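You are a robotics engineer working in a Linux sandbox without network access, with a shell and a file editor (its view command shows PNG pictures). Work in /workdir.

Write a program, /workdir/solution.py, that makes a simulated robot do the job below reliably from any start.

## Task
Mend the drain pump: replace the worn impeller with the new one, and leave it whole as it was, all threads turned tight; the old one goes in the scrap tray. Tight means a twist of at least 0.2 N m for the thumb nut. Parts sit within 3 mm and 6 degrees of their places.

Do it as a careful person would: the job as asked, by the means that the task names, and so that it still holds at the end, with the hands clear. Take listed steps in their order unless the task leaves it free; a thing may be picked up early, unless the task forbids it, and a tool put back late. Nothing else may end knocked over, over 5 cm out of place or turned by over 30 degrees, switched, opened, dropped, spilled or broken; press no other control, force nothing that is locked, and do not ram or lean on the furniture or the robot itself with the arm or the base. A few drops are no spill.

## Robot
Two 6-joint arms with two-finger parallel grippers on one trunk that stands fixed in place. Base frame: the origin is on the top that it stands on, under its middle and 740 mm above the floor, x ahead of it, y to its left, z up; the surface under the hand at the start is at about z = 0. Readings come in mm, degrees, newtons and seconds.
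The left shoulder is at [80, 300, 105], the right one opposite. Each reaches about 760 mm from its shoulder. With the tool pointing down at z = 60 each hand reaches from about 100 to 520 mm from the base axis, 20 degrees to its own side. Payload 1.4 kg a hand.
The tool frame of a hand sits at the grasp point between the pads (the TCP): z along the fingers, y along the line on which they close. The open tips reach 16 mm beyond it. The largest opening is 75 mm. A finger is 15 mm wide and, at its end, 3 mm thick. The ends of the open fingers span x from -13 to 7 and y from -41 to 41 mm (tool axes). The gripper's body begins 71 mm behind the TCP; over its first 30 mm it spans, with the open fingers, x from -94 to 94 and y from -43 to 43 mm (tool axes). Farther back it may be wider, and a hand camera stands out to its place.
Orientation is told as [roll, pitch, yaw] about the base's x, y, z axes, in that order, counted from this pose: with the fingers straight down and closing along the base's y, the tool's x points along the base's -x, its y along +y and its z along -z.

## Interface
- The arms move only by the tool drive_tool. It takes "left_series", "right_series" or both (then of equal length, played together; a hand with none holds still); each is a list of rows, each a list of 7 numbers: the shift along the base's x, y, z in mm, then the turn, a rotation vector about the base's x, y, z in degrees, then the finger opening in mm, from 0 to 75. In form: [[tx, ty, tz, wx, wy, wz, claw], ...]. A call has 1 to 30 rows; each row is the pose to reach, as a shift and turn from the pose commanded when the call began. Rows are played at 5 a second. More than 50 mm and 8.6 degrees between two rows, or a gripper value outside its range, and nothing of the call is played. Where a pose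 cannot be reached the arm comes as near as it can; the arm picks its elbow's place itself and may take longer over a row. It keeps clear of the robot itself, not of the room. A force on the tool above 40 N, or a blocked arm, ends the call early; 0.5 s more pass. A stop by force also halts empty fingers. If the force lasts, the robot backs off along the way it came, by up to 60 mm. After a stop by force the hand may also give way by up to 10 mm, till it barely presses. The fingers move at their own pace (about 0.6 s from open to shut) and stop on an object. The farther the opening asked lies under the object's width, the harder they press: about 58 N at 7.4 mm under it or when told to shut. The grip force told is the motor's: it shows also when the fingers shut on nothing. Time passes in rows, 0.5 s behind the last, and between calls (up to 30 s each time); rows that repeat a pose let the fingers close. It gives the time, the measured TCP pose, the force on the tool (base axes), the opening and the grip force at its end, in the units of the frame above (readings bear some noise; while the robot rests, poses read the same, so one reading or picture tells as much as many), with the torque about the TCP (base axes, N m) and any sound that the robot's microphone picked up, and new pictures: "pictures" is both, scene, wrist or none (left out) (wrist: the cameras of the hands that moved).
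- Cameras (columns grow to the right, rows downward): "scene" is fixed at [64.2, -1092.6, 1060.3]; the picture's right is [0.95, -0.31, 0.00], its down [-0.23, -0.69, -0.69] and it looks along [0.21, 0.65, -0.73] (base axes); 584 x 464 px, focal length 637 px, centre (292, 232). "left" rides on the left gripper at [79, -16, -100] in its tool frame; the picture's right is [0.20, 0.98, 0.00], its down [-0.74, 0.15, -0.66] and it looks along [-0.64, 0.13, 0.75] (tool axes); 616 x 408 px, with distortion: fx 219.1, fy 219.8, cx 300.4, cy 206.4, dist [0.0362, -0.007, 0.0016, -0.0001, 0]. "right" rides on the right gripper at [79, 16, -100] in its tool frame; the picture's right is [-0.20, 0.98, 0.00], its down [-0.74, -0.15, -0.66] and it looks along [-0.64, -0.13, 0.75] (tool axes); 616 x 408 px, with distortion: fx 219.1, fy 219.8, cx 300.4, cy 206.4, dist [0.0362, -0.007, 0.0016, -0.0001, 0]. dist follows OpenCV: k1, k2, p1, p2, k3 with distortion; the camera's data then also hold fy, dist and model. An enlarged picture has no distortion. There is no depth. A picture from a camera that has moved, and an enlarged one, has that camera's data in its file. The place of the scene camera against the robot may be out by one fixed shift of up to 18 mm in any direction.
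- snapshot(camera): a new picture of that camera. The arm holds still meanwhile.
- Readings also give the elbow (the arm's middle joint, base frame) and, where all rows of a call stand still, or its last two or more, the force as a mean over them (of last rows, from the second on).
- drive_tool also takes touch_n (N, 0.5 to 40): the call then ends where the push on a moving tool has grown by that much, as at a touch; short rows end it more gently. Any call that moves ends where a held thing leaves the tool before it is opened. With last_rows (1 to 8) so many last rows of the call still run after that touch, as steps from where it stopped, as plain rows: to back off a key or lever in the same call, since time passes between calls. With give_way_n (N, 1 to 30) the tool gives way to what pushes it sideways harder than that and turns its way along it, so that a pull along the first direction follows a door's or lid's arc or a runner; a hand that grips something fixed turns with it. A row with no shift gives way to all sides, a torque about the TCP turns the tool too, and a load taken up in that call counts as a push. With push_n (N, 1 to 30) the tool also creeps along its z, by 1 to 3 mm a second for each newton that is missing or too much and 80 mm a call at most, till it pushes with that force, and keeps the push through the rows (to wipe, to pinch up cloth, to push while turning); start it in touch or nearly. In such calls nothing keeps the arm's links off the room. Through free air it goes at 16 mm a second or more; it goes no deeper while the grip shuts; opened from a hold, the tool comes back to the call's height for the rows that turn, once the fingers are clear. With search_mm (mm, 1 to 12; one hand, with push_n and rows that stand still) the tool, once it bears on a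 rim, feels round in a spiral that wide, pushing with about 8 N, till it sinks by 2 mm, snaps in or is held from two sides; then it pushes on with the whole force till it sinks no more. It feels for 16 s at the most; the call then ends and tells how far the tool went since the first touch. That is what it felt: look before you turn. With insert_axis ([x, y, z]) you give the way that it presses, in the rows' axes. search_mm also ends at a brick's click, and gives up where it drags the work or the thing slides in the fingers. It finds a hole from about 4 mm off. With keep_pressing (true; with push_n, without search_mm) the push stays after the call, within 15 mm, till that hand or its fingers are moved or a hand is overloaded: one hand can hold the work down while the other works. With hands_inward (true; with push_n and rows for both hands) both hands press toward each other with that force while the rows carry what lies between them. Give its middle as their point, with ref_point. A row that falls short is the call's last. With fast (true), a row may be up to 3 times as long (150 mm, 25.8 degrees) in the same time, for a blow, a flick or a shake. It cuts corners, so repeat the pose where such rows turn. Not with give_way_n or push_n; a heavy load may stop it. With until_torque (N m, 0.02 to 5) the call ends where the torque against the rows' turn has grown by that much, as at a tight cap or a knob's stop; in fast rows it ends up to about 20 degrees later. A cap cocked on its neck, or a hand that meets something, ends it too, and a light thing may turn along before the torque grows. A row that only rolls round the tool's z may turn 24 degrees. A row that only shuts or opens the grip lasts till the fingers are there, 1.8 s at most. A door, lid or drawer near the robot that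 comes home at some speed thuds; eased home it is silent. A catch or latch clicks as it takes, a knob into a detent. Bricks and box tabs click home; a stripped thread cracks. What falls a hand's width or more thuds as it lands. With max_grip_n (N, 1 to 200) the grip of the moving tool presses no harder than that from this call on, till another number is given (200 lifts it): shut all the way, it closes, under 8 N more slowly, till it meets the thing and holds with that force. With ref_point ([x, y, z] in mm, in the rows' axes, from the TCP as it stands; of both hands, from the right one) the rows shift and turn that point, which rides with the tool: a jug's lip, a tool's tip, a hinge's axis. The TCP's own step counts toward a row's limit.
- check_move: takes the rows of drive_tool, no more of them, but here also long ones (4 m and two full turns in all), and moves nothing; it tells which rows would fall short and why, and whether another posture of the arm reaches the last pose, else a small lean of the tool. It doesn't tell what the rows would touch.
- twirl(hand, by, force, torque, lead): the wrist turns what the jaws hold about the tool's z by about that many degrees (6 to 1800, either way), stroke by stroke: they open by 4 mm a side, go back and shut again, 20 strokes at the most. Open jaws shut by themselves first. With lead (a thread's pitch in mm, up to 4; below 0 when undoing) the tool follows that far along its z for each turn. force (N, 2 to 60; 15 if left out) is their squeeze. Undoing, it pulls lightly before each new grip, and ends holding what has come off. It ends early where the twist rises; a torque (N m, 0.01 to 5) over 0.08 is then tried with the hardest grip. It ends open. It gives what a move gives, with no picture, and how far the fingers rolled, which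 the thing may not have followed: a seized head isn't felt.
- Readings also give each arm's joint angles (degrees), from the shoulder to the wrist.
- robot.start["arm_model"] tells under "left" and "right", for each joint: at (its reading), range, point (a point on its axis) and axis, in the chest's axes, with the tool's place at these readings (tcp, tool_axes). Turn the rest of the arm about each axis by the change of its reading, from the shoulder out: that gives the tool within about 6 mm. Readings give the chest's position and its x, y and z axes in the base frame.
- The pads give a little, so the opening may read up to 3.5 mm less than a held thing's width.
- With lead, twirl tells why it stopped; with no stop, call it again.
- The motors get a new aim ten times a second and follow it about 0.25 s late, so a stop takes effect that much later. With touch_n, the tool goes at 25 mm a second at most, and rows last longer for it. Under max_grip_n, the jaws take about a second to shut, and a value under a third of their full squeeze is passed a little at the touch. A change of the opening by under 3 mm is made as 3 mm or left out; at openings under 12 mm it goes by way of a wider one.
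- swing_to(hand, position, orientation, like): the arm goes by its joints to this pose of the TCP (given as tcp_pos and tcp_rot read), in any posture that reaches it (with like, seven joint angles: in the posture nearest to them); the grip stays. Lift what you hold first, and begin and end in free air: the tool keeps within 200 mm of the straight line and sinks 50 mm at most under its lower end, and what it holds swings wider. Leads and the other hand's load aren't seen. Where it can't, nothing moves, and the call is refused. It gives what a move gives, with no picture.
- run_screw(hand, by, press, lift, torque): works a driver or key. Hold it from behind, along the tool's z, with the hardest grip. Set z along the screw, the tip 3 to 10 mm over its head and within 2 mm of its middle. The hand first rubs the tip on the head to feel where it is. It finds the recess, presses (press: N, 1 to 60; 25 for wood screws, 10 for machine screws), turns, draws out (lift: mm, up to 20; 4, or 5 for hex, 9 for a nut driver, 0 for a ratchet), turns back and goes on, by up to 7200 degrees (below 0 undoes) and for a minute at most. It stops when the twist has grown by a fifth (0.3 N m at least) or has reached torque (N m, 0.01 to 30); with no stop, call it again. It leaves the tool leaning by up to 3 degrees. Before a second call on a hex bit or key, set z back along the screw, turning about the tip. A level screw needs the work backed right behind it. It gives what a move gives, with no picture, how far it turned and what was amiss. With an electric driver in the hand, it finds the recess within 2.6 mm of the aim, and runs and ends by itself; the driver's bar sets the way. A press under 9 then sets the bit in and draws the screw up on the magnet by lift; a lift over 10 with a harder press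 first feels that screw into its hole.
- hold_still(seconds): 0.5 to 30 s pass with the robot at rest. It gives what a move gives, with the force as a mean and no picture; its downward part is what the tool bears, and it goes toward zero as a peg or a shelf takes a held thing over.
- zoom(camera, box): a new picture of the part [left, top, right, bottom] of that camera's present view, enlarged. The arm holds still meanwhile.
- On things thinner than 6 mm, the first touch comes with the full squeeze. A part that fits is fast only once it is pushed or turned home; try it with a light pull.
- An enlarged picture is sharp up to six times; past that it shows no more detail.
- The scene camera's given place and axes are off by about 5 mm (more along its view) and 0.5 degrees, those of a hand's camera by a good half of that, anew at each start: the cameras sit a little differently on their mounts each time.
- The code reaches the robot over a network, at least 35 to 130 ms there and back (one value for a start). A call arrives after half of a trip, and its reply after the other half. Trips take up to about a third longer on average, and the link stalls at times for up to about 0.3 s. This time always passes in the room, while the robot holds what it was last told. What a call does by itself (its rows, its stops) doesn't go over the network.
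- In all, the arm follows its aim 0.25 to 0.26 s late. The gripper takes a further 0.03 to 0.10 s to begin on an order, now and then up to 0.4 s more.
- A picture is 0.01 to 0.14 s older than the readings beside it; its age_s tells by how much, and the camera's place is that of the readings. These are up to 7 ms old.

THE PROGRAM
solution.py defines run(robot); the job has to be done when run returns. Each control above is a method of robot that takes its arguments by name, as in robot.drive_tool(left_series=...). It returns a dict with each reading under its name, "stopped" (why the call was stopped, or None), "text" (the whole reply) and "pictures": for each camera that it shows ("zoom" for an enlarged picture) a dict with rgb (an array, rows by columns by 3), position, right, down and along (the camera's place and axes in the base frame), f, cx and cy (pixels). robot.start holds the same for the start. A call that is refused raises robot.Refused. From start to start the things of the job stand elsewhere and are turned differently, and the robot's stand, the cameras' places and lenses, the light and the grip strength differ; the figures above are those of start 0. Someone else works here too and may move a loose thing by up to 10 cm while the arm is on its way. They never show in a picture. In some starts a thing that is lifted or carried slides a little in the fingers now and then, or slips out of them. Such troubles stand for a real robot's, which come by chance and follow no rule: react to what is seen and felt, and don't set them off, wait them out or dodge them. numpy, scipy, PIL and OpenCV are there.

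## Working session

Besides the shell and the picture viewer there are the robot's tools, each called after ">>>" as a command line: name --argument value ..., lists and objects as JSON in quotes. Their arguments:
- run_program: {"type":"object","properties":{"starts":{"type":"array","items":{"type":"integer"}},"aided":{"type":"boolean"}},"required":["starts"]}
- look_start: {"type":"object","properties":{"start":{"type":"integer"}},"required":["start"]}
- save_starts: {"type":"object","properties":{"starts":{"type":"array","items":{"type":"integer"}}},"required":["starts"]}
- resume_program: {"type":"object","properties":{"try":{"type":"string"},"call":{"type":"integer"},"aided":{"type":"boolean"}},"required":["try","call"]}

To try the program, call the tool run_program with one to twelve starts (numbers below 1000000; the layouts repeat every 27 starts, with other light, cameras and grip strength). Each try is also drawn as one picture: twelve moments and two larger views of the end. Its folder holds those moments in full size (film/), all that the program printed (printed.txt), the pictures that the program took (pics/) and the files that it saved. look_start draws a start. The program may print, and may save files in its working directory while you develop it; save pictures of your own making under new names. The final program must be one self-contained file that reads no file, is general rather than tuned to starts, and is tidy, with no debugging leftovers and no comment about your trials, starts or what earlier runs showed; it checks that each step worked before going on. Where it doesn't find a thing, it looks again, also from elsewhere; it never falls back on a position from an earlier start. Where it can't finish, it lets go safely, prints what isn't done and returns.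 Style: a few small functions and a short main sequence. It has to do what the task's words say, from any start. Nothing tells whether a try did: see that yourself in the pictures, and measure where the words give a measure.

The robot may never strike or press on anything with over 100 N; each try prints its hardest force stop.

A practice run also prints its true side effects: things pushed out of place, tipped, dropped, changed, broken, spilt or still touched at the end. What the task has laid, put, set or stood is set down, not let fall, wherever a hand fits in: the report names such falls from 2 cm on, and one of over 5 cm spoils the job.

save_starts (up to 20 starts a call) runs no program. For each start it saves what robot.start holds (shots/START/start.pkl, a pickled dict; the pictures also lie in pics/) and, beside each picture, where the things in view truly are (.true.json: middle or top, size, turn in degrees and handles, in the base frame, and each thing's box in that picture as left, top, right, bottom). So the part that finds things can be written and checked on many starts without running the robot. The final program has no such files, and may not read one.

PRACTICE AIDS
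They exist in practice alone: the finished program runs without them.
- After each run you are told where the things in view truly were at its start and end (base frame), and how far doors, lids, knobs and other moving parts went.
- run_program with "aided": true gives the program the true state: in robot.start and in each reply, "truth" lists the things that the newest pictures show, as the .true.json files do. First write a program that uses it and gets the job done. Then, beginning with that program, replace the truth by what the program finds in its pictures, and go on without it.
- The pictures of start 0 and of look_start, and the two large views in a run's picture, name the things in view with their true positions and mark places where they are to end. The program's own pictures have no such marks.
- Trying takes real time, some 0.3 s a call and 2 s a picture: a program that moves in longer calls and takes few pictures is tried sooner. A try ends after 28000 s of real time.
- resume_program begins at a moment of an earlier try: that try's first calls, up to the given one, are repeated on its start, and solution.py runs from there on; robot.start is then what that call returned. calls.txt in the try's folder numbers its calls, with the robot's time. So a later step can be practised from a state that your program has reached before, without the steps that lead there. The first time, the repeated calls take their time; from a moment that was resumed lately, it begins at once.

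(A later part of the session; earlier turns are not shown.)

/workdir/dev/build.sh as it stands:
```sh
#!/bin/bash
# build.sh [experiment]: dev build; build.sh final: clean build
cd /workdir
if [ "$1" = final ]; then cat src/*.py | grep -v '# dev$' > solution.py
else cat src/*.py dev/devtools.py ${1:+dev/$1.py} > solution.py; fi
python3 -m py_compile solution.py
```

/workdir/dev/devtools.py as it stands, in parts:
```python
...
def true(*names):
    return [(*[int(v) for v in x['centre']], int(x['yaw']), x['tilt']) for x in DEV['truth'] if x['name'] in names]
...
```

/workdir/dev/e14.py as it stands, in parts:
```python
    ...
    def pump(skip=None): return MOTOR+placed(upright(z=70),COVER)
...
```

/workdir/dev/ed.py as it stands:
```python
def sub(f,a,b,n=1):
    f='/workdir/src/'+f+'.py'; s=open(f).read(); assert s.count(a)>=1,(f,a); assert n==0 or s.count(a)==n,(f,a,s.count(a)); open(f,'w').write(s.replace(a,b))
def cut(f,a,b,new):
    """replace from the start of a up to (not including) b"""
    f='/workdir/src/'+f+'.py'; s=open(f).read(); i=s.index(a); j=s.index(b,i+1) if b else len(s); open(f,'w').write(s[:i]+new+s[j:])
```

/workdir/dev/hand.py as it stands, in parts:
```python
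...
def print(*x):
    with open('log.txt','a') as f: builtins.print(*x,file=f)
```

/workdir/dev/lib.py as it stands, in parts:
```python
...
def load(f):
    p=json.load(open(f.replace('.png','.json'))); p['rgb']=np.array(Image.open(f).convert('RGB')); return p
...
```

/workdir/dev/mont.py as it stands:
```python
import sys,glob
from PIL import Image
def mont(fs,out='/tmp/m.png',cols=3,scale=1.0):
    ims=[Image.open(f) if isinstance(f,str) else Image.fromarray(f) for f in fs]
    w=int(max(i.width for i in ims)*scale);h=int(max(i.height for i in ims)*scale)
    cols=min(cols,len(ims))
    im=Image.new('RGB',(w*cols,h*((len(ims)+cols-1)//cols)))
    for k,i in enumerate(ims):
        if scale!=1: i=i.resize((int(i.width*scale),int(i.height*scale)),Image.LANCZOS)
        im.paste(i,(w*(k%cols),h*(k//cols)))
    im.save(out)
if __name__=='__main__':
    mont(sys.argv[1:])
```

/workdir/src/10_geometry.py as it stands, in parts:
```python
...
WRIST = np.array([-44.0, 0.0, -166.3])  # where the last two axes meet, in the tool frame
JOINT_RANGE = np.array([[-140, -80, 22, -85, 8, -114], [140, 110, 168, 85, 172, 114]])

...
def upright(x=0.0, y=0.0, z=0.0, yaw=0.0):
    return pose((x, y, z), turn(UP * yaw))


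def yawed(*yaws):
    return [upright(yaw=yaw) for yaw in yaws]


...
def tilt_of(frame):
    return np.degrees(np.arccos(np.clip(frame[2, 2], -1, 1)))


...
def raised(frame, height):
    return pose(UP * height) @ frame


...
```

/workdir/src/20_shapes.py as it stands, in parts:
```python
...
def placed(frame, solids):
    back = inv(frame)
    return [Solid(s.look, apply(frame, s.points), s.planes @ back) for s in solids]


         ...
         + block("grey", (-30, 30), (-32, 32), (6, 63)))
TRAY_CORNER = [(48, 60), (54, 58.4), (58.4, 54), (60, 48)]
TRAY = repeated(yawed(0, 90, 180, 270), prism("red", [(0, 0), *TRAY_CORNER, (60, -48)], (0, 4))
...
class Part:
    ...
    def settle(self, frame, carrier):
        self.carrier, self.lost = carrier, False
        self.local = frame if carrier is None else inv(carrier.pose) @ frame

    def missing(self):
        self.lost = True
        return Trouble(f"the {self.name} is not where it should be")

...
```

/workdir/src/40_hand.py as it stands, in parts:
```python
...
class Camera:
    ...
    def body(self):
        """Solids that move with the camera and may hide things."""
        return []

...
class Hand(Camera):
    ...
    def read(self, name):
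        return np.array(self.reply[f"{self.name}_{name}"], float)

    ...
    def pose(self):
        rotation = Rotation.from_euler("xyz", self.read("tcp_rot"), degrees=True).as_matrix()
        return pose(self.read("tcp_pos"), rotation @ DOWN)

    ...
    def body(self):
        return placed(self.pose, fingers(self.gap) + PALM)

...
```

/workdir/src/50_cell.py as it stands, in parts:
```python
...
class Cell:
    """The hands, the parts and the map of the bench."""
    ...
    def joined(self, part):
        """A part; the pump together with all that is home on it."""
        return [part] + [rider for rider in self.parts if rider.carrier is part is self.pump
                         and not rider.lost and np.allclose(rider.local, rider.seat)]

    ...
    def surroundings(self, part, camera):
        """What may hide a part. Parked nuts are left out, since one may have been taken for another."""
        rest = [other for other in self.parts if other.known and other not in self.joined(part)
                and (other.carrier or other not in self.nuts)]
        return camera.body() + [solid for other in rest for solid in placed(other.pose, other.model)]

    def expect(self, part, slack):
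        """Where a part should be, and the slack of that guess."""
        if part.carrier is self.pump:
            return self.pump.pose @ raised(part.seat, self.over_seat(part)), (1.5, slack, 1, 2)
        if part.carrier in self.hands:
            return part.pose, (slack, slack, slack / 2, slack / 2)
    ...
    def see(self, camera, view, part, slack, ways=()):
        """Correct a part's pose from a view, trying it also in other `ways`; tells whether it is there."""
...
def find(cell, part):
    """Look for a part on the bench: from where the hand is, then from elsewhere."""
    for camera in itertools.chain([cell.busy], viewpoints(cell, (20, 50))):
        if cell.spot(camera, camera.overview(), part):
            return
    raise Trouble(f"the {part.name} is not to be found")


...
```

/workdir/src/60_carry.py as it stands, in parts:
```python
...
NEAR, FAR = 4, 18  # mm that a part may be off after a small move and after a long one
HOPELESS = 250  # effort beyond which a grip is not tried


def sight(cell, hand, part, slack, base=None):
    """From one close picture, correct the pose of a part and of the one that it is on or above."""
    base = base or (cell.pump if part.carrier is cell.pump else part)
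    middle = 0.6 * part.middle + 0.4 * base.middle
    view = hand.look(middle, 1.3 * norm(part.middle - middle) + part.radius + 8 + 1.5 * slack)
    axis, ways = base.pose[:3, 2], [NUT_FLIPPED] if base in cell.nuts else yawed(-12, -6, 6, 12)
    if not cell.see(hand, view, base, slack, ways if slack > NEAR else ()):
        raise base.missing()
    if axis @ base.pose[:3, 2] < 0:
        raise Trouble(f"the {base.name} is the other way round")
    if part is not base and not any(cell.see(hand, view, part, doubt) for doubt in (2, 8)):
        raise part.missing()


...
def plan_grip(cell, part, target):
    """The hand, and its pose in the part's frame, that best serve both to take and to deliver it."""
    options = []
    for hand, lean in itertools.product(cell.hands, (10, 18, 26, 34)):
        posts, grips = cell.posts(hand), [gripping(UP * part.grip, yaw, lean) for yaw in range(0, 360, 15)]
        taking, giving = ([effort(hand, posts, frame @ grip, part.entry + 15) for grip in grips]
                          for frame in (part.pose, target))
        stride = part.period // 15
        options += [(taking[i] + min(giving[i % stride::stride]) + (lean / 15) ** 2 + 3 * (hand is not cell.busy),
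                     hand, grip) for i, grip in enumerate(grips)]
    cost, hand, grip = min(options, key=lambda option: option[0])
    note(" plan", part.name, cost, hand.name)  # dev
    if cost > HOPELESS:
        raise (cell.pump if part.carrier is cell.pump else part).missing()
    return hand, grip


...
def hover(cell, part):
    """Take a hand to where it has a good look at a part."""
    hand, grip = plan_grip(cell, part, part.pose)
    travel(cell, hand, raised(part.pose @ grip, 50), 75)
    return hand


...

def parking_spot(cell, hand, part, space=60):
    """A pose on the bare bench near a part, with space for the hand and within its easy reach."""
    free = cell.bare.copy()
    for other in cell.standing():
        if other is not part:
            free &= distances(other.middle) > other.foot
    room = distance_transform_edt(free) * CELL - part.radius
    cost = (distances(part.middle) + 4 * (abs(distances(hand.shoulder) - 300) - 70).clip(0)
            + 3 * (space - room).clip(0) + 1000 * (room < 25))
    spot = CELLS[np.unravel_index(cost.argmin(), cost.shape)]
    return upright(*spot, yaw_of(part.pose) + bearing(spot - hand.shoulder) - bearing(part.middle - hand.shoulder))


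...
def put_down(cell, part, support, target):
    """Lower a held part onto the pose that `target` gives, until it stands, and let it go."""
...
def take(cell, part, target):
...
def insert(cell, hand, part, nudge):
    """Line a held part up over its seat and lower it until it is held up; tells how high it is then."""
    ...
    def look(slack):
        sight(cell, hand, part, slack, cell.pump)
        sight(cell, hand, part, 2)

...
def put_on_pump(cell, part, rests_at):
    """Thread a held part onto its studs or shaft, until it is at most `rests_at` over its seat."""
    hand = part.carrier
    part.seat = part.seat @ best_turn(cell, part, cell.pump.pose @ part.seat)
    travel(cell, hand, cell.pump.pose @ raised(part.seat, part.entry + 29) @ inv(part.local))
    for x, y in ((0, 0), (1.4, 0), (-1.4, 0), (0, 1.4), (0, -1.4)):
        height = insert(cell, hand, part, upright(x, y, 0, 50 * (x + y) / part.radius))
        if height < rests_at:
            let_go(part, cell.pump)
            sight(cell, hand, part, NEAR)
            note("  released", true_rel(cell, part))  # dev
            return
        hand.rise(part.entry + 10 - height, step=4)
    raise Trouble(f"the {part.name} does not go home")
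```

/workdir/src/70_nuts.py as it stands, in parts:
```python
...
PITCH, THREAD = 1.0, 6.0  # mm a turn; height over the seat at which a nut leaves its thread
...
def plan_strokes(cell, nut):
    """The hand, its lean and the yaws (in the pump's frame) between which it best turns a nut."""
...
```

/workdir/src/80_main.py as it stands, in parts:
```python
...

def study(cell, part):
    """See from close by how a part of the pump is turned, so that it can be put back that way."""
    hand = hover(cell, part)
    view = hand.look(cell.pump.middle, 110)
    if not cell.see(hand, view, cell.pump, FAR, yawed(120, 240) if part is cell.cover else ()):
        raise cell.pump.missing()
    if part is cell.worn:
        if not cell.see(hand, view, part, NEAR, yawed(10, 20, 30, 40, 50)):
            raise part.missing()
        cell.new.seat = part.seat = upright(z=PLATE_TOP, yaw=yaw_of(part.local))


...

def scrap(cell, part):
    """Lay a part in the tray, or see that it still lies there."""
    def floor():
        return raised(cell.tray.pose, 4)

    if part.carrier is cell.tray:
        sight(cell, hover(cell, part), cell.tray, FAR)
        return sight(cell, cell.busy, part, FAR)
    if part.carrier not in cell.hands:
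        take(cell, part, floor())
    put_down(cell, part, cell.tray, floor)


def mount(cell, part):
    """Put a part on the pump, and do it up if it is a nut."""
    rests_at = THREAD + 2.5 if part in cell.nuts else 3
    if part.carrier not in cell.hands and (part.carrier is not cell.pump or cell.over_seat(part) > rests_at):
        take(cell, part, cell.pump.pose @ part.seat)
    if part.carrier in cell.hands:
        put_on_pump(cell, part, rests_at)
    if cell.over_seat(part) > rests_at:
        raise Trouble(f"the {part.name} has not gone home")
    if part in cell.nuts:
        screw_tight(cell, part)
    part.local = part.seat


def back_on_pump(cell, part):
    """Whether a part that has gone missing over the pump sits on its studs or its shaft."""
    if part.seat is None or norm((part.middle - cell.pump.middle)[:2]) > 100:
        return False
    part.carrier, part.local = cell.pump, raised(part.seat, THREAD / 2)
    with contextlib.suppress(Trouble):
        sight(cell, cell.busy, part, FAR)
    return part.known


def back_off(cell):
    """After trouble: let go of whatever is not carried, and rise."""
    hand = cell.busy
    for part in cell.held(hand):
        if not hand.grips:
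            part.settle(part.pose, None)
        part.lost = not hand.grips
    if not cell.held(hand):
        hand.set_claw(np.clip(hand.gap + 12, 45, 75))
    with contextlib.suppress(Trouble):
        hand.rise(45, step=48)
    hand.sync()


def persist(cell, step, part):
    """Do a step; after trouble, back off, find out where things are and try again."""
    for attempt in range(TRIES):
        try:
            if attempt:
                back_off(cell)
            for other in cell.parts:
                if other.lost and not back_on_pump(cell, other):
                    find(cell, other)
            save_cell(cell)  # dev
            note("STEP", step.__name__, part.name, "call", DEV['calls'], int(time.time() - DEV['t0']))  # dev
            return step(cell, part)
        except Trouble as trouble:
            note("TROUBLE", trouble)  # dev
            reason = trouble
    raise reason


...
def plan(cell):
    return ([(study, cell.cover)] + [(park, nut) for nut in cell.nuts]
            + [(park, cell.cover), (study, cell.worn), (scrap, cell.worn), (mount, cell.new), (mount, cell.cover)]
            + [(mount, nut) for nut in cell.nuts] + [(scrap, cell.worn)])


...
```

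```bash
cd /workdir; cat > /tmp/t.py <<'E'
import glob,re,os
for run in sorted(glob.glob('/workdir/runs/03[237]_*')):
    out=[];step=''
    for l in open(run+'/log.txt'):
        if l.startswith('STEP'): step=' '.join(l.split()[1:3])
        if 'inserted' in l:
            out.append(step[6]+':'+re.findall(r'\[([^\]]*)\]',l)[0].split()[-1])
    e=[]
    for l in open(run+'/log.txt'):
        m=re.match(r'   (see|spot) \d+ new impeller ([\d.]+) \[.*?\] \[(.*?)\] \((.*)\)',l)
        if m and float(m[2])>.55: e.append(int((float(m[3].split()[-1])-float(m[4].split(',')[3])+30)%60-30))
    print(os.path.basename(run),' '.join(out[:9]),'| yaw err',e[:6])
E
python3 /tmp/t.py | cut -c1-200
```

```text
032_start0 n:0.3 c:0.4 t:5.8 t:6.1 t:5.2 | yaw err [0, 0, 0, 0, 0, 0]
032_start10 n:0.2 c:30.9 c:32.5 c:1.1 t:5.2 t:5.9 t:5.5 | yaw err [-3, -2, -1, -1, -1, -1]
032_start13 n:-0.2 c:0.4 t:5.9 t:6. t:7.2 | yaw err [-2, 0, 0, 0, 0, -3]
032_start16 n:0.2 c:0.9 t:5.9 t:5.5 t:5.1 | yaw err [-6, 0, 0, 0, 0, 0]
032_start17  | yaw err [0]
032_start21 n:0. c:0.2 t:4.8 t:5.2 t:7. | yaw err [3, 4, 3, 3, 3, 3]
032_start23  | yaw err [-1]
032_start24 n:-0.4 c:0.4 t:4.9 t:5. t:4.8 | yaw err [-1, 0, 0, 0, 0, 0]
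032_start26 n:0.1 c:31.1 c:0.1 t:6.1 t:5.7 t:5.6 | yaw err [1, 1, 1, 1, 1, 2]
032_start6 n:0.1 c:0.8 t:5.4 t:5.9 t:5.7 | yaw err [0, -1, 0, -1, -1, 0]
032_start8 n:-0.1 c:-0.2 t:5.7 t:5.3 t:5.7 | yaw err [-6, -5, -3, -3, -4, -4]
032_start9 n:15.5 n:15.4 n:0.3 c:-0.5 t:-0.2 | yaw err [-1, -1, -1, -1, -1, 0]
033_start55 n:0.1 c:0.1 t:5.5 t:5.5 t:5.4 | yaw err [0, 0, 0, 0, -1, -1]
033_start56 n:0.2 c:0.3 t:5.9 t:5.6 t:5.9 | yaw err [0, 0, 0, 0, 0, 0]
033_start57 n:-0.1 c:0.2 t:5.6 t:5.9 t:6. | yaw err [2, 8, 3, 3, 2, 2]
033_start61 n:-0. c:0. t:5.4 t:5.5 t:5.6 | yaw err [0, -8, -4, -5, -5, -5]
033_start65 n:0.4 c:0.8 t:10.6 t:5.1 t:5.5 t:5.1 | yaw err [1, 1, 2, 2, 2, 1]
033_start66  | yaw err [2]
033_start68 n:0.1 c:0.8 c:0.6 c:0.3 t:9.2 t:5.4 t:5.5 t:5.7 | yaw err [3]
033_start69 n:-0.1 c:0.1 t:5. t:6.1 t:5.8 | yaw err [1, 1, 1, 2, 1, 0]
033_start72 n:0. c:0.4 t:5. t:12. t:5.7 t:6.1 | yaw err [-2, -3, -2, -2, -2, -1]
033_start74 n:-0.2 c:-0.2 t:5.5 t:6. t:5.7 | yaw err [1, 1, 1, 1, 1, 1]
033_start76 n:0.4 c:0.8 t:10.8 t:5.3 t:5.3 t:5.3 | yaw err [-2, 0, 0, 0, 0, 0]
033_start85 n:0.1 c:0.4 t:5.3 t:5.9 t:5.9 | yaw err [1, -1, 0, 0, 0, 0]
037_start100 n:0.1 c:-0.2 t:5.4 t:4.8 t:6. | yaw err [2, 2, 2, 3, 3, 2]
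037_start103 n:0. c:0.5 t:11.3 t:5.9 t:6.1 t:5.9 | yaw err [0, 0, 0, 0, 0, 0]
037_start104 n:12.5 n:12.5 n:14.9 n:15. n:12.5 n:15. n:14.9 n:15. n:14.9 | yaw err [-1, 1, 2, 2, 2, 2]
037_start107 n:0.4 c:0.1 t:6. t:5.8 t:6.3 | yaw err [1, 1, 1, 1, 2, 1]
037_start110 n:0.3 c:0.5 t:6. t:5.8 t:5.5 | yaw err [0, -1, 0, 0, 0, -1]
037_start79 n:-0. c:0.6 t:5.7 t:12.6 t:12.1 t:6.1 t:5.3 | yaw err [3, 0, 0, 0, 0, 0]
037_start86 n:15.1 n:0.2 c:0.6 t:5.8 t:6. t:5.7 | yaw err [0, -1, -1, 0, -1, -1]
037_start88 n:-0. c:0.1 t:5.3 t:5.3 t:5.7 | yaw err [0, -5, -5, -5, -5, -5]
037_start90 n:0.3 c:0.2 t:5.6 t:6.4 t:6.1 | yaw err [-1, -2, -1, -1, -1, -1]
037_start93 n:0.5 c:1. t:5.8 t:10.7 t:6. t:5.3 | yaw err [2, 2, 2, 2, 2, 3]
037_start95 n:0.4 c:0.5 t:5.7 t:5.2 t:5.7 | yaw err [3, 3, 3, 3, 3, 4]
037_start98 n:14.9 n:-0.3 c:-0. t:5.9 t:6.2 t:5.6 | yaw err [-1, 0, 0, 0, 0, 0]
```

```bash
cd /workdir; cat dev/ed.py; python3 - <<'E'
import sys; sys.path.insert(0,'dev')
from ed import *
sub('10_geometry','''JOINT_RANGE = np.array([[-140, -80, 22, -85, 8, -114], [140, 110, 168, 85, 172, 114]])''',
'''# The elbow is kept bent, since the hand sways on a straight arm.
JOINT_RANGE = np.array([[-140, -80, 50, -85, 8, -114], [140, 110, 168, 85, 172, 114]])''')
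E
grep -n "JOINT_RANGE" src/*
```

```text
def sub(f,a,b,n=1):
    f='/workdir/src/'+f+'.py'; s=open(f).read(); assert s.count(a)>=1,(f,a); assert n==0 or s.count(a)==n,(f,a,s.count(a)); open(f,'w').write(s.replace(a,b))
def cut(f,a,b,new):
    """replace from the start of a up to (not including) b"""
    f='/workdir/src/'+f+'.py'; s=open(f).read(); i=s.index(a); j=s.index(b,i+1) if b else len(s); open(f,'w').write(s[:i]+new+s[j:])
src/10_geometry.py:31:JOINT_RANGE = np.array([[-140, -80, 50, -85, 8, -114], [140, 110, 168, 85, 172, 114]])
src/10_geometry.py:145:    return min((angles - JOINT_RANGE[0]).min(), (JOINT_RANGE[1] - angles).min())
src/10_geometry.py:156:    return arm_frames(side, joint_angles(side, tool).clip(*JOINT_RANGE))[-1]
```

```bash
cd /workdir; python3 - <<'E'
import sys; sys.path.insert(0,'dev')
from ed import *
sub('60_carry','(10, 18, 26, 34)):','(10, 18, 26, 34, 42)):')
sub('60_carry','3 * (hand is not cell.busy)','8 * (hand is not cell.busy)')
sub('60_carry','''    for x, y in ((0, 0), (1.4, 0), (-1.4, 0), (0, 1.4), (0, -1.4)):
        height = insert(cell, hand, part, upright(x, y, 0, 50 * (x + y) / part.radius))
''','''    nudges = [upright(x, y, 0, 50 * (x + y) / part.radius) for x, y in NUDGES]
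    if part is cell.new:
        nudges += yawed(30, 15, -15)  # the corners of the shaft may point elsewhere
    for nudge in nudges:
        height = insert(cell, hand, part, nudge)
''')
sub('60_carry','''HOPELESS = 250  # effort beyond which a grip is not tried
''','''HOPELESS = 250  # effort beyond which a grip is not tried
NUDGES = (0, 0), (1.4, 0), (-1.4, 0), (0, 1.4), (0, -1.4)  # mm; tried in turn on a part that does not go home
''')
sub('60_carry','''    if part is not base and not any(cell.see(hand, view, part, doubt) for doubt in (2, 8)):
        raise part.missing()
''','''    doubts = (8, 25) if base is cell.tray else (2, 8)
    if part is not base and not any(cell.see(hand, view, part, doubt) for doubt in doubts):
        raise part.missing()
''')
sub('50_cell','''        """What may hide a part. Parked nuts are left out, since one may have been taken for another."""
        rest = [other for other in self.parts if other.known and other not in self.joined(part)
                and (other.carrier or other not in self.nuts)]
        return camera.body() + [solid for other in rest for solid in placed(other.pose, other.model)]
''','''        """What may hide a part.

        Parked nuts are left out, since one may have been taken for another. The tray is taken to be
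        lower than it is, so that its floor cannot swallow what lies on it.
        """
        rest = [other for other in self.parts if other.known and other not in self.joined(part)
                and (other.carrier or other not in self.nuts)]
        return camera.body() + [solid for other in rest
                                for solid in placed(raised(other.pose, -10 * (other is self.tray)), other.model)]
''')
cut('80_main','def study','def park','''def study(cell, part):
    """See from close by which way the outlet points, so that the cover can be put back that way."""
    hand = hover(cell, part)
    if not cell.see(hand, hand.look(cell.pump.middle, 110), cell.pump, FAR, yawed(120, 240)):
        raise cell.pump.missing()


''')
cut('80_main','def scrap','def mount','''def scrap(cell, part):
    """Lay a part in the tray, or see that it still lies there."""
    if part.carrier is cell.tray:
        return sight(cell, hover(cell, part), part, FAR, cell.tray)
    if part.carrier not in cell.hands:
        take(cell, part, cell.tray.pose @ TRAY_FLOOR)
    put_down(cell, part, cell.tray, lambda: cell.tray.pose @ TRAY_FLOOR)


''')
cut('80_main','def back_on_pump','def back_off','''def seen_on(cell, part, support, local):
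    """Whether a missing part shows on the pump or the tray, about at a pose in that one's frame."""
    before = part.carrier, part.local
    part.carrier, part.local = support, local
    with contextlib.suppress(Trouble):
        sight(cell, cell.busy if support is cell.pump else hover(cell, part), part, FAR, support)
    if part.lost:
        part.carrier, part.local = before
    return part.known


def recover(cell, part):
    """Look for a missing part on its studs or shaft, in the tray, and on the bench."""
    over_pump = part.seat is not None and norm((part.middle - cell.pump.middle)[:2]) < 100
    if over_pump and seen_on(cell, part, cell.pump, raised(part.seat, THREAD / 2)):
        return
    if part is cell.worn and seen_on(cell, part, cell.tray, TRAY_FLOOR):
        return
    find(cell, part)


''')
sub('80_main','''                if other.lost and not back_on_pump(cell, other):
                    find(cell, other)
''','''                if other.lost:
                    recover(cell, other)
''')
sub('80_main','(park, cell.cover), (study, cell.worn), (scrap','(park, cell.cover), (scrap')
sub('20_shapes','''TRAY_CORNER = [''','''TRAY_FLOOR = upright(z=4)
TRAY_CORNER = [''')
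E
grep -n "def hover" -A6 src/60_carry.py
```

```text
63:def hover(cell, part):
64-    """Take a hand to where it has a good look at a part."""
65-    hand, grip = plan_grip(cell, part, part.pose)
66-    travel(cell, hand, raised(part.pose @ grip, 50), 75)
67-    return hand
68-
69-
```

```bash
cd /workdir; python3 - <<'E'
import sys; sys.path.insert(0,'dev')
from ed import *
sub('60_carry','''    doubts = (8, 25) if base is cell.tray else (2, 8)
    if part is not base and not any(cell.see(hand, view, part, doubt) for doubt in doubts):
''','''    if part is not base and not any(cell.see(hand, view, part, doubt) for doubt in (2, 8)):
''')
sub('80_main','''def scrap(cell, part):''','''def confirm(cell, part):
    """See that a part lies on the pump or in the tray, as it is thought to."""
    if part.carrier is cell.tray:
        sight(cell, hover(cell, part), cell.tray, FAR)
    sight(cell, cell.busy, part, FAR)


def scrap(cell, part):''')
sub('80_main','return sight(cell, hover(cell, part), part, FAR, cell.tray)','return confirm(cell, part)')
sub('80_main','sight(cell, cell.busy if support is cell.pump else hover(cell, part), part, FAR, support)','confirm(cell, part)')
E
cat > /tmp/t.py <<'E'
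exec(open('/workdir/dev/lib.py').read())
import pickle
LOG=[]
def note(*x): LOG.append(x)
class Fake: pass
fake=Fake(); fake.start=pickle.load(open('shots/0/start.pkl','rb'))
for s in list(range(27)):
    T={}
    for ss in (s,s+27):
      if ss<40:
        for c in('scene','left','right'):
            for x in json.load(open(f'shots/{ss}/pics/000_{c}.true.json'))['things']: T.setdefault(x['name'],x)
    cell=Cell(fake); P=lambda n: upright(*T[n]['centre'][:2],0,T[n]['yaw'])
    cell.pump.settle(P('drain pump motor'),None)
    out=[]
    for e in (22,50):
        JOINT_RANGE[0,2]=e; LOG.clear()
        for n in cell.nuts: plan_strokes(cell,n)
        out.append(' '.join('%d%s%d:%d'%(x[1][0],x[1][1][0],x[1][2],x[1][4]-x[1][3]) for x in LOG))
    o=''
    if 'scrap tray' in T:
        cell.tray.settle(P('scrap tray'),None)
        for p in (cell.cover,*cell.nuts): p.lost=True
        LOG.clear(); cell.busy=cell.hands[1]; h,g=plan_grip(cell,cell.worn,cell.tray.pose@TRAY_FLOOR); o='%s lean %d'%(LOG[0][2:],180-tilt_of(g))
    print('%2d'%s,' | '.join(out),o)
E
python3 /tmp/t.py | cut -c1-200
```

```text
 0 32r10:200 32r10:200 37r10:180 | 32r10:200 32r10:200 37r10:180 (np.float64(3.801315221743894), 'right') lean 9
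 1 32r10:200 33r10:200 32r10:200 | 32r10:200 33r10:200 32r10:200 
 2 32r10:200 33r10:200 32r10:200 | 32r10:200 33r10:200 32r10:200 (np.float64(2.041849227965974), 'right') lean 9
 3 35r10:180 32r10:200 32r10:200 | 35r10:180 32r10:200 32r10:200 (np.float64(1.8882367791273835), 'right') lean 9
 4 32r10:200 48r10:130 32r10:200 | 32r10:200 48r10:130 32r10:200 (np.float64(1.8915570165908833), 'right') lean 9
 5 64r20:120 39r10:160 33r10:200 | 68r20:100 39r10:160 33r10:200 (np.float64(1.9485433426348435), 'right') lean 9
 6 64r20:120 33r10:200 39r10:160 | 68r20:100 33r10:200 39r10:160 
 7 35r10:180 32r10:200 32r10:200 | 35r10:180 32r10:200 32r10:200 (np.float64(1.8774303242137613), 'right') lean 9
 8 32r10:200 32r10:200 32r10:200 | 32r10:200 32r10:200 32r10:200 (np.float64(1.9119978436864393), 'right') lean 9
 9 32r10:200 51r15:130 32r10:200 | 32r10:200 51r15:130 32r10:200 (np.float64(9.882572456004649), 'left') lean 9
10 32l10:200 32l10:200 32l10:200 | 32l10:200 32l10:200 32l10:200 (np.float64(8.92370482508152), 'right') lean 26
11 39r10:160 32r10:200 32r10:200 | 39r10:160 32r10:200 32r10:200 (np.float64(1.9945385574206564), 'right') lean 9
12 32r10:200 36r10:200 32r10:200 | 32r10:200 36r10:200 32r10:200 (np.float64(4.287074125806988), 'right') lean 17
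13 32r10:200 32l10:200 56l15:130 | 32r10:200 32l10:200 56l15:130 (np.float64(9.890716759161094), 'left') lean 9
14 32r10:200 32r10:200 32r10:200 | 32r10:200 32r10:200 32r10:200 (np.float64(1.9030848761071084), 'right') lean 9
15 32r10:200 44r10:140 32r10:200 | 32r10:200 44r10:140 32r10:200 (np.float64(1.9433547271179352), 'right') lean 9
16 32l10:200 32r10:200 32r10:200 | 32l10:200 32r10:200 32r10:200 (np.float64(9.375247430949862), 'right') lean 26
17 32r10:200 32r10:200 32r10:200 | 32r10:200 32r10:200 32r10:200 (np.float64(2.030777517571484), 'right') lean 9
18 32r10:200 32r10:200 34r10:200 | 32r10:200 32r10:200 34r10:200 (np.float64(2.0804073056140524), 'right') lean 9
19 32r10:200 35r10:180 32r10:200 | 32r10:200 35r10:180 32r10:200 (np.float64(24.653360709285934), 'left') lean 34
20 32r10:200 32r10:200 32r10:200 | 32r10:200 32r10:200 32r10:200 (np.float64(2.011359963404512), 'right') lean 9
21 32l10:200 32l10:200 39l10:160 | 32l10:200 32l10:200 39l10:160 (np.float64(9.893615907839507), 'left') lean 9
22 38r10:180 32r10:200 32r10:200 | 38r10:180 32r10:200 32r10:200 (np.float64(1.872817141063623), 'right') lean 9
23 39r10:160 46r15:140 32r10:200 | 39r10:160 46r15:140 32r10:200 (np.float64(8.855312443318509), 'right') lean 26
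24 35r10:180 32l10:200 32l10:200 | 35r10:180 32l10:200 32l10:200 (np.float64(16.651481654492795), 'right') lean 33
25 35r10:180 32r10:200 32r10:200 | 35r10:180 32r10:200 32r10:200 (np.float64(1.9589633544902223), 'right') lean 9
26 32r10:200 32r10:200 32r10:200 | 32r10:200 32r10:200 32r10:200 (np.float64(9.943663039172755), 'left') lean 9
```

```bash
cd /workdir; cat dev/twist.py | head -40; python3 dev/twist.py 037 | cut -c1-220; dev/build.sh
```

```text
import glob,re,sys,numpy as np
for d in sorted(sum([glob.glob('/workdir/runs/%s_*'%r) for r in sys.argv[1:]],[])):
    L=open(d+'/log.txt').read().split('\n'); seqs=[];cur=[]
    for i,l in enumerate(L):
        if l.startswith('   creep'):
            w=l.split(); F=float(L[i-1].split('gap')[1].split()[1]); cur.append((float(w[1]),float(w[2]),float(w[3]),F))
        elif l.startswith(('  stroke','TROUBLE')) and cur: seqs.append(np.array(cur)); cur=[]
    free=[];seat=[];fin=[];Fs=[];Ff=[];false=0;nf=[]
    for s in seqs:
        light=s[s[:,3]<32]; firm=s[s[:,3]>=32]
        if not len(light): continue
        Fs.append(np.median(light[:,3]))
        if len(firm) and firm[-1,1]>0.3: seat.append(light[-1,1]); fin.append(firm[-1,1]); free+=list(light[:-1,1]); Ff.append(np.median(firm[:,3])); nf.append(len(firm))
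        else: free+=list(light[:,1]); false+=len(firm)>0
    if free: print(d[-11:],'F %.0f/%.0f'%(np.median(Fs),np.median(Ff)),'free top',np.sort(free)[-4:],'seat',seat,'final',fin,nf,'false',false)
37_start100 F 21/52 free top [0.05 0.08 0.09 0.12] seat [np.float64(0.21), np.float64(0.19), np.float64(0.18)] final [np.float64(0.42), np.float64(0.42), np.float64(0.39)] [5, 6, 3] false 0
37_start103 F 26/52 free top [0.05 0.07 0.12 0.13] seat [np.float64(0.26), np.float64(0.14), np.float64(0.24)] final [np.float64(0.39), np.float64(0.41), np.float64(0.42)] [3, 10, 4] false 0
37_start107 F 24/50 free top [0.05 0.05 0.05 0.06] seat [np.float64(0.31), np.float64(0.19), np.float64(0.24)] final [np.float64(0.39), np.float64(0.4), np.float64(0.45)] [3, 8, 5] false 0
37_start110 F 22/56 free top [0.07 0.07 0.07 0.09] seat [np.float64(0.3), np.float64(0.17), np.float64(0.25)] final [np.float64(0.47), np.float64(0.4), np.float64(0.39)] [5, 6, 3] false 0
037_start79 F 23/57 free top [0.07 0.07 0.08 0.11] seat [np.float64(0.19), np.float64(0.13), np.float64(0.27), np.float64(0.21)] final [np.float64(0.42), np.float64(0.38), np.float64(0.46), np.float64(0.41)] [5, 13, 3, 4
037_start86 F 21/54 free top [0.05 0.05 0.08 0.11] seat [np.float64(0.17), np.float64(0.17), np.float64(0.22)] final [np.float64(0.39), np.float64(0.41), np.float64(0.39)] [3, 5, 4] false 0
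037_start88 F 26/53 free top [0.08 0.08 0.08 0.11] seat [np.float64(0.17), np.float64(0.17), np.float64(0.25)] final [np.float64(0.39), np.float64(0.42), np.float64(0.42)] [4, 4, 3] false 0
037_start90 F 25/50 free top [0.05 0.05 0.07 0.09] seat [np.float64(0.26), np.float64(0.18), np.float64(0.27)] final [np.float64(0.39), np.float64(0.46), np.float64(0.39)] [2, 9, 2] false 0
037_start93 F 20/52 free top [0.07 0.09 0.12 0.12] seat [np.float64(0.19), np.float64(0.16), np.float64(0.18)] final [np.float64(0.4), np.float64(0.44), np.float64(0.42)] [3, 6, 7] false 0
037_start95 F 21/51 free top [0.07 0.09 0.1  0.11] seat [np.float64(0.25), np.float64(0.18), np.float64(0.15), np.float64(0.14)] final [np.float64(0.4), np.float64(0.32), np.float64(0.46), np.float64(0.39)] [5, 13, 10, 6
037_start98 F 22/54 free top [0.04 0.04 0.05 0.05] seat [np.float64(0.14), np.float64(0.18), np.float64(0.15)] final [np.float64(0.4), np.float64(0.4), np.float64(0.39)] [9, 5, 13] false 0
```

>>> run_program --starts '[154,159,158,147,151,140,141,145,144,148,156,161]' --aided true

```text
start 154: the program ran to its end; ended at 1254 s after 821 calls; force stops 0; side effects: none; picture: runs/040_start154/film.png
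truly, at the start (base frame, mm): drain pump motor middle [345.0, -144.0, 51.0], turned -149.0 degrees; new impeller middle [300.0, 79.0, 12.0], turned 113.0 degrees; pump cover middle [343.0, -141.0, 96.0], turned -149.0 degrees; thumb nut middle [374.0, -192.0, 99.0], turned -149.0 degrees; thumb nut middle [372.0, -95.0, 99.0], turned -149.0 degrees; thumb nut middle [289.0, -145.0, 99.0], turned -149.0 degrees; worn impeller middle [345.0, -144.0, 82.0], turned -149.0 degrees; pump scrap top [567.0, 34.0, 4.0], turned 97.0 degrees; leaflet middle [352.0, -363.0, 133.0], turned -179.0 degrees; scrap tray middle [567.0, 34.0, 14.0], turned 97.0 degrees
truly, at the end (base frame, mm): drain pump motor middle [347.0, -145.0, 51.0], turned -143.0 degrees; new impeller middle [348.0, -145.0, 82.0], turned 159.0 degrees; pump cover middle [345.0, -142.0, 96.0], turned -143.0 degrees; thumb nut middle [381.0, -190.0, 99.0], turned -81.0 degrees; thumb nut middle [370.0, -93.0, 99.0], turned 99.0 degrees; thumb nut middle [292.0, -151.0, 99.0], turned 123.0 degrees; worn impeller middle [586.0, 17.0, 16.0], turned -113.0 degrees; pump scrap top [567.0, 34.0, 4.0], turned 97.0 degrees; leaflet middle [352.0, -363.0, 133.0], turned -179.0 degrees

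start 159: the program ran to its end; ended at 1208 s after 802 calls; force stops 0; side effects: none; picture: runs/040_start159/film.png
truly, at the start (base frame, mm): drain pump motor middle [279.0, 35.0, 51.0], turned -166.0 degrees; new impeller middle [354.0, -143.0, 12.0], turned 116.0 degrees; pump cover middle [278.0, 38.0, 96.0], turned -166.0 degrees; thumb nut middle [292.0, -20.0, 99.0], turned -166.0 degrees; thumb nut middle [320.0, 73.0, 99.0], turned -166.0 degrees; thumb nut middle [225.0, 51.0, 99.0], turned -166.0 degrees; pump scrap top [560.0, -76.0, 4.0], turned -176.0 degrees; leaflet middle [439.0, -342.0, 133.0], turned -172.0 degrees; scrap tray middle [560.0, -76.0, 14.0], turned -176.0 degrees
truly, at the end (base frame, mm): drain pump motor middle [276.0, 37.0, 51.0], turned -165.0 degrees; pump cover middle [275.0, 41.0, 96.0], turned -165.0 degrees; thumb nut middle [291.0, -17.0, 99.0], turned -113.0 degrees; thumb nut middle [316.0, 77.0, 99.0], turned -90.0 degrees; thumb nut middle [222.0, 52.0, 99.0], turned -160.0 degrees; worn impeller middle [560.0, -79.0, 16.0], turned 123.0 degrees; pump scrap top [560.0, -76.0, 4.0], turned -176.0 degrees; leaflet middle [439.0, -342.0, 133.0], turned -172.0 degrees

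start 158: the program ran to its end; ended at 1203 s after 779 calls; force stops 0; side effects: none; picture: runs/040_start158/film.png
truly, at the start (base frame, mm): drain pump motor middle [382.0, -119.0, 51.0], turned -135.0 degrees; new impeller middle [245.0, -20.0, 12.0], turned 56.0 degrees; pump cover middle [380.0, -116.0, 96.0], turned -135.0 degrees; thumb nut middle [422.0, -158.0, 99.0], turned -135.0 degrees; thumb nut middle [397.0, -64.0, 99.0], turned -135.0 degrees; thumb nut middle [328.0, -133.0, 99.0], turned -135.0 degrees; pump scrap top [330.0, 144.0, 4.0], turned -109.0 degrees; leaflet middle [431.0, -352.0, 133.0], turned -135.0 degrees; scrap tray middle [330.0, 144.0, 14.0], turned -109.0 degrees; coiled drain hose middle [686.0, 247.0, 39.0], turned -135.0 degrees
truly, at the end (base frame, mm): drain pump motor middle [374.0, -125.0, 51.0], turned -140.0 degrees; new impeller middle [374.0, -125.0, 82.0], turned 40.0 degrees; pump cover middle [372.0, -122.0, 96.0], turned -140.0 degrees; thumb nut middle [410.0, -168.0, 99.0], turned -39.0 degrees; thumb nut middle [393.0, -72.0, 99.0], turned 160.0 degrees; thumb nut middle [319.0, -135.0, 99.0], turned 66.0 degrees; worn impeller middle [333.0, 147.0, 16.0], turned -109.0 degrees; pump scrap top [330.0, 144.0, 4.0], turned -109.0 degrees; leaflet middle [431.0, -352.0, 133.0], turned -135.0 degrees; scrap tray middle [330.0, 144.0, 14.0], turned -109.0 degrees

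start 147: the program ran to its end; ended at 1290 s after 822 calls; force stops 0; side effects: none; picture: runs/040_start147/film.png
truly, at the start (base frame, mm): drain pump motor middle [240.0, -88.0, 51.0], turned -55.0 degrees; new impeller middle [366.0, -333.0, 12.0], turned -79.0 degrees; pump cover middle [237.0, -90.0, 96.0], turned -55.0 degrees; thumb nut middle [286.0, -56.0, 99.0], turned -55.0 degrees; thumb nut middle [189.0, -64.0, 99.0], turned -55.0 degrees; thumb nut middle [245.0, -144.0, 99.0], turned -55.0 degrees; pump scrap top [475.0, -25.0, 4.0], turned -69.0 degrees; coiled drain hose middle [460.0, 410.0, 39.0], turned -90.0 degrees; scrap tray middle [475.0, -25.0, 14.0], turned -69.0 degrees; leaflet middle [692.0, -130.0, 133.0], turned -96.0 degrees; tool case middle [470.0, -630.0, 58.0], turned -2.0 degrees
truly, at the end (base frame, mm): drain pump motor middle [236.0, -87.0, 51.0], turned -57.0 degrees; pump cover middle [232.0, -89.0, 96.0], turned -57.0 degrees; thumb nut middle [186.0, -62.0, 99.0], turned 175.0 degrees; thumb nut middle [239.0, -143.0, 99.0], turned -72.0 degrees; worn impeller middle [471.0, -26.0, 16.0], turned -42.0 degrees; pump scrap top [475.0, -25.0, 4.0], turned -69.0 degrees; coiled drain hose middle [460.0, 410.0, 39.0], turned -90.0 degrees

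start 151: the program ran to its end; ended at 1375 s after 927 calls; force stops 0; side effects: none; picture: runs/040_start151/film.png
truly, at the start (base frame, mm): drain pump motor middle [234.0, -61.0, 51.0], turned 17.0 degrees; new impeller middle [458.0, 137.0, 12.0], turned 107.0 degrees; pump cover middle [235.0, -64.0, 96.0], turned 17.0 degrees; thumb nut middle [218.0, -7.0, 99.0], turned 17.0 degrees; thumb nut middle [196.0, -102.0, 99.0], turned 17.0 degrees; thumb nut middle [289.0, -74.0, 99.0], turned 17.0 degrees; pump scrap top [302.0, 163.0, 4.0], turned 19.0 degrees; leaflet middle [382.0, 382.0, 133.0], turned 2.0 degrees; scrap tray middle [302.0, 163.0, 14.0], turned 19.0 degrees
truly, at the end (base frame, mm): drain pump motor middle [229.0, -61.0, 51.0], turned 12.0 degrees; pump cover middle [229.0, -64.0, 96.0], turned 12.0 degrees; thumb nut middle [217.0, -6.0, 99.0], turned 7.0 degrees; thumb nut middle [282.0, -78.0, 99.0], turned -80.0 degrees; thumb nut middle [187.0, -98.0, 99.0], turned 2.0 degrees; worn impeller middle [305.0, 163.0, 16.0], turned 19.0 degrees; pump scrap top [302.0, 163.0, 4.0], turned 19.0 degrees; leaflet middle [382.0, 382.0, 133.0], turned 2.0 degrees; scrap tray middle [302.0, 163.0, 14.0], turned 19.0 degrees

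start 140: the program ran to its end; ended at 1394 s after 937 calls; force stops 0; side effects: none; picture: runs/040_start140/film.png
truly, at the start (base frame, mm): drain pump motor middle [456.0, -314.0, 51.0], turned -106.0 degrees; new impeller middle [245.0, -280.0, 12.0], turned 28.0 degrees; pump cover middle [452.0, -314.0, 96.0], turned -106.0 degrees; thumb nut middle [510.0, -330.0, 99.0], turned -106.0 degrees; thumb nut middle [442.0, -260.0, 99.0], turned -106.0 degrees; thumb nut middle [416.0, -354.0, 99.0], turned -105.0 degrees; coiled drain hose middle [460.0, 210.0, 39.0], turned -90.0 degrees; tool case middle [470.0, -830.0, 58.0], turned -2.0 degrees; scrap tray middle [395.0, -99.0, 14.0], turned -111.0 degrees
truly, at the end (base frame, mm): drain pump motor middle [456.0, -314.0, 51.0], turned -105.0 degrees; pump cover middle [453.0, -312.0, 96.0], turned -105.0 degrees; thumb nut middle [439.0, -407.0, 12.0], turned -1.0 degrees; thumb nut middle [511.0, -328.0, 99.0], turned -139.0 degrees; thumb nut middle [442.0, -260.0, 99.0], turned -168.0 degrees; worn impeller middle [398.0, -96.0, 16.0], turned -52.0 degrees; pump scrap top [395.0, -99.0, 4.0], turned -111.0 degrees; coiled drain hose middle [460.0, 210.0, 39.0], turned -90.0 degrees
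Gave up: the thumb nut is not where it should be. Not done: mount the thumb nut, scrap the worn impeller

start 141: the program ran to its end; ended at 1244 s after 790 calls; force stops 0; side effects: none; picture: runs/040_start141/film.png
truly, at the start (base frame, mm): drain pump motor middle [455.0, -342.0, 51.0], turned -77.0 degrees; new impeller middle [282.0, -441.0, 12.0], turned 29.0 degrees; pump cover middle [452.0, -343.0, 96.0], turned -77.0 degrees; thumb nut middle [510.0, -329.0, 99.0], turned -77.0 degrees; thumb nut middle [417.0, -301.0, 99.0], turned -77.0 degrees; thumb nut middle [439.0, -396.0, 99.0], turned -77.0 degrees; pump scrap top [387.0, -143.0, 4.0], turned -62.0 degrees; coiled drain hose middle [460.0, 210.0, 39.0], turned -90.0 degrees; tool case middle [470.0, -830.0, 58.0], turned -2.0 degrees
truly, at the end (base frame, mm): drain pump motor middle [456.0, -341.0, 51.0], turned -81.0 degrees; new impeller middle [456.0, -341.0, 82.0], turned 39.0 degrees; pump cover middle [452.0, -341.0, 96.0], turned -81.0 degrees; thumb nut middle [511.0, -333.0, 99.0], turned -69.0 degrees; thumb nut middle [421.0, -297.0, 99.0], turned -152.0 degrees; thumb nut middle [436.0, -393.0, 99.0], turned -171.0 degrees; worn impeller middle [393.0, -141.0, 16.0], turned -31.0 degrees; pump scrap top [387.0, -143.0, 4.0], turned -62.0 degrees; coiled drain hose middle [460.0, 210.0, 39.0], turned -90.0 degrees

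start 145: the program ran to its end; ended at 1091 s after 741 calls; force stops 0; side effects: none; picture: runs/040_start145/film.png
truly, at the start (base frame, mm): drain pump motor middle [302.0, 135.0, 51.0], turned 21.0 degrees; new impeller middle [458.0, 190.0, 12.0], turned 178.0 degrees; pump cover middle [304.0, 132.0, 96.0], turned 21.0 degrees; thumb nut middle [282.0, 187.0, 99.0], turned 21.0 degrees; thumb nut middle [267.0, 91.0, 99.0], turned 21.0 degrees; thumb nut middle [358.0, 127.0, 99.0], turned 21.0 degrees; pump scrap top [224.0, -88.0, 4.0], turned -29.0 degrees; leaflet middle [379.0, 359.0, 133.0], turned -2.0 degrees; scrap tray middle [224.0, -88.0, 14.0], turned -29.0 degrees
truly, at the end (base frame, mm): drain pump motor middle [304.0, 138.0, 51.0], turned 20.0 degrees; new impeller middle [303.0, 138.0, 82.0], turned 83.0 degrees; pump cover middle [305.0, 135.0, 96.0], turned 20.0 degrees; thumb nut middle [285.0, 191.0, 99.0], turned 20.0 degrees; thumb nut middle [267.0, 95.0, 99.0], turned -68.0 degrees; thumb nut middle [359.0, 128.0, 99.0], turned -83.0 degrees; worn impeller middle [226.0, -90.0, 16.0], turned 2.0 degrees; pump scrap top [224.0, -88.0, 4.0], turned -29.0 degrees; leaflet middle [379.0, 359.0, 133.0], turned -2.0 degrees; scrap tray middle [224.0, -88.0, 14.0], turned -29.0 degrees

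start 144: the program ran to its end; ended at 1312 s after 819 calls; force stops 0; side effects: none; picture: runs/040_start144/film.png
truly, at the start (base frame, mm): drain pump motor middle [210.0, -64.0, 51.0], turned -57.0 degrees; new impeller middle [433.0, -3.0, 12.0], turned -50.0 degrees; pump cover middle [207.0, -66.0, 96.0], turned -57.0 degrees; thumb nut middle [256.0, -33.0, 99.0], turned -57.0 degrees; thumb nut middle [159.0, -39.0, 99.0], turned -57.0 degrees; thumb nut middle [213.0, -120.0, 99.0], turned -57.0 degrees; pump scrap top [379.0, 191.0, 4.0], turned -116.0 degrees; scrap tray middle [379.0, 191.0, 14.0], turned -116.0 degrees; coiled drain hose middle [410.0, 460.0, 39.0], turned -90.0 degrees; leaflet middle [630.0, -126.0, 133.0], turned -79.0 degrees; tool case middle [420.0, -580.0, 58.0], turned -2.0 degrees
truly, at the end (base frame, mm): drain pump motor middle [210.0, -65.0, 51.0], turned -55.0 degrees; new impeller middle [211.0, -65.0, 82.0], turned -114.0 degrees; pump cover middle [207.0, -67.0, 96.0], turned -55.0 degrees; thumb nut middle [256.0, -33.0, 99.0], turned -124.0 degrees; thumb nut middle [160.0, -42.0, 99.0], turned -33.0 degrees; thumb nut middle [216.0, -121.0, 99.0], turned -83.0 degrees; worn impeller middle [380.0, 189.0, 16.0], turned 3.0 degrees; pump scrap top [379.0, 191.0, 4.0], turned -116.0 degrees; coiled drain hose middle [410.0, 460.0, 39.0], turned -90.0 degrees; scrap tray middle [379.0, 191.0, 14.0], turned -116.0 degrees; tool case middle [420.0, -580.0, 58.0], turned -2.0 degrees

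start 148: the program ran to its end; ended at 1245 s after 788 calls; force stops 0; side effects: none; picture: runs/040_start148/film.png
truly, at the start (base frame, mm): drain pump motor middle [202.0, 23.0, 51.0], turned -162.0 degrees; new impeller middle [167.0, -186.0, 12.0], turned 140.0 degrees; pump cover middle [201.0, 26.0, 96.0], turned -162.0 degrees; thumb nut middle [220.0, -30.0, 99.0], turned -162.0 degrees; thumb nut middle [239.0, 65.0, 99.0], turned -162.0 degrees; thumb nut middle [147.0, 34.0, 99.0], turned -162.0 degrees; pump scrap top [425.0, 126.0, 4.0], turned -120.0 degrees; leaflet middle [425.0, -332.0, 133.0], turned -126.0 degrees; scrap tray middle [425.0, 126.0, 14.0], turned -120.0 degrees; coiled drain hose middle [686.0, 247.0, 39.0], turned -135.0 degrees
truly, at the end (base frame, mm): drain pump motor middle [199.0, 27.0, 51.0], turned -159.0 degrees; pump cover middle [198.0, 31.0, 96.0], turned -159.0 degrees; thumb nut middle [219.0, -25.0, 99.0], turned 73.0 degrees; thumb nut middle [234.0, 71.0, 99.0], turned 136.0 degrees; thumb nut middle [144.0, 36.0, 99.0], turned 140.0 degrees; worn impeller middle [428.0, 122.0, 16.0], turned -120.0 degrees; pump scrap top [425.0, 126.0, 4.0], turned -120.0 degrees; leaflet middle [425.0, -332.0, 133.0], turned -126.0 degrees; scrap tray middle [425.0, 126.0, 14.0], turned -120.0 degrees

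start 156: the program ran to its end; ended at 1163 s after 779 calls; force stops 0; side effects: none; picture: runs/040_start156/film.png
truly, at the start (base frame, mm): drain pump motor middle [353.0, 137.0, 51.0], turned -2.0 degrees; new impeller middle [342.0, -22.0, 12.0], turned -67.0 degrees; pump cover middle [353.0, 133.0, 96.0], turned -2.0 degrees; thumb nut middle [355.0, 193.0, 99.0], turned -2.0 degrees; thumb nut middle [304.0, 110.0, 99.0], turned -2.0 degrees; thumb nut middle [401.0, 107.0, 99.0], turned -2.0 degrees; worn impeller middle [353.0, 137.0, 82.0], turned -2.0 degrees; pump scrap top [160.0, 101.0, 4.0], turned -23.0 degrees; leaflet middle [458.0, 343.0, 133.0], turned -4.0 degrees; scrap tray middle [160.0, 101.0, 14.0], turned -23.0 degrees
truly, at the end (base frame, mm): drain pump motor middle [345.0, 144.0, 51.0], turned -1.0 degrees; new impeller middle [345.0, 143.0, 82.0], turned -121.0 degrees; pump cover middle [345.0, 140.0, 96.0], turned -2.0 degrees; thumb nut middle [346.0, 200.0, 99.0], turned -70.0 degrees; thumb nut middle [296.0, 117.0, 99.0], turned 68.0 degrees; thumb nut middle [393.0, 115.0, 99.0], turned 58.0 degrees; worn impeller middle [161.0, 98.0, 16.0], turned -113.0 degrees; pump scrap top [160.0, 101.0, 4.0], turned -23.0 degrees; leaflet middle [458.0, 343.0, 133.0], turned -4.0 degrees; scrap tray middle [160.0, 101.0, 14.0], turned -23.0 degrees

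start 161: the program ran to its end; ended at 1174 s after 735 calls; force stops 0; side effects: none; picture: runs/040_start161/film.png
truly, at the start (base frame, mm): drain pump motor middle [254.0, -76.0, 51.0], turned -62.0 degrees; new impeller middle [390.0, -239.0, 12.0], turned -2.0 degrees; pump cover middle [251.0, -77.0, 96.0], turned -62.0 degrees; thumb nut middle [304.0, -49.0, 99.0], turned -62.0 degrees; thumb nut middle [207.0, -46.0, 99.0], turned -62.0 degrees; thumb nut middle [252.0, -132.0, 99.0], turned -62.0 degrees; pump scrap top [362.0, 199.0, 4.0], turned -117.0 degrees; scrap tray middle [362.0, 199.0, 14.0], turned -117.0 degrees; coiled drain hose middle [410.0, 460.0, 39.0], turned -90.0 degrees; leaflet middle [606.0, 85.0, 133.0], turned -104.0 degrees; tool case middle [420.0, -580.0, 58.0], turned -2.0 degrees
truly, at the end (base frame, mm): drain pump motor middle [248.0, -81.0, 51.0], turned -60.0 degrees; new impeller middle [248.0, -81.0, 82.0], turned 60.0 degrees; pump cover middle [244.0, -83.0, 96.0], turned -60.0 degrees; thumb nut middle [297.0, -54.0, 99.0], turned -155.0 degrees; thumb nut middle [200.0, -53.0, 99.0], turned 94.0 degrees; thumb nut middle [248.0, -137.0, 99.0], turned 179.0 degrees; worn impeller middle [364.0, 197.0, 16.0], turned 3.0 degrees; pump scrap top [362.0, 199.0, 4.0], turned -117.0 degrees; scrap tray middle [362.0, 199.0, 14.0], turned -117.0 degrees; coiled drain hose middle [410.0, 460.0, 39.0], turned -90.0 degrees; tool case middle [420.0, -580.0, 58.0], turned -2.0 degrees
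```

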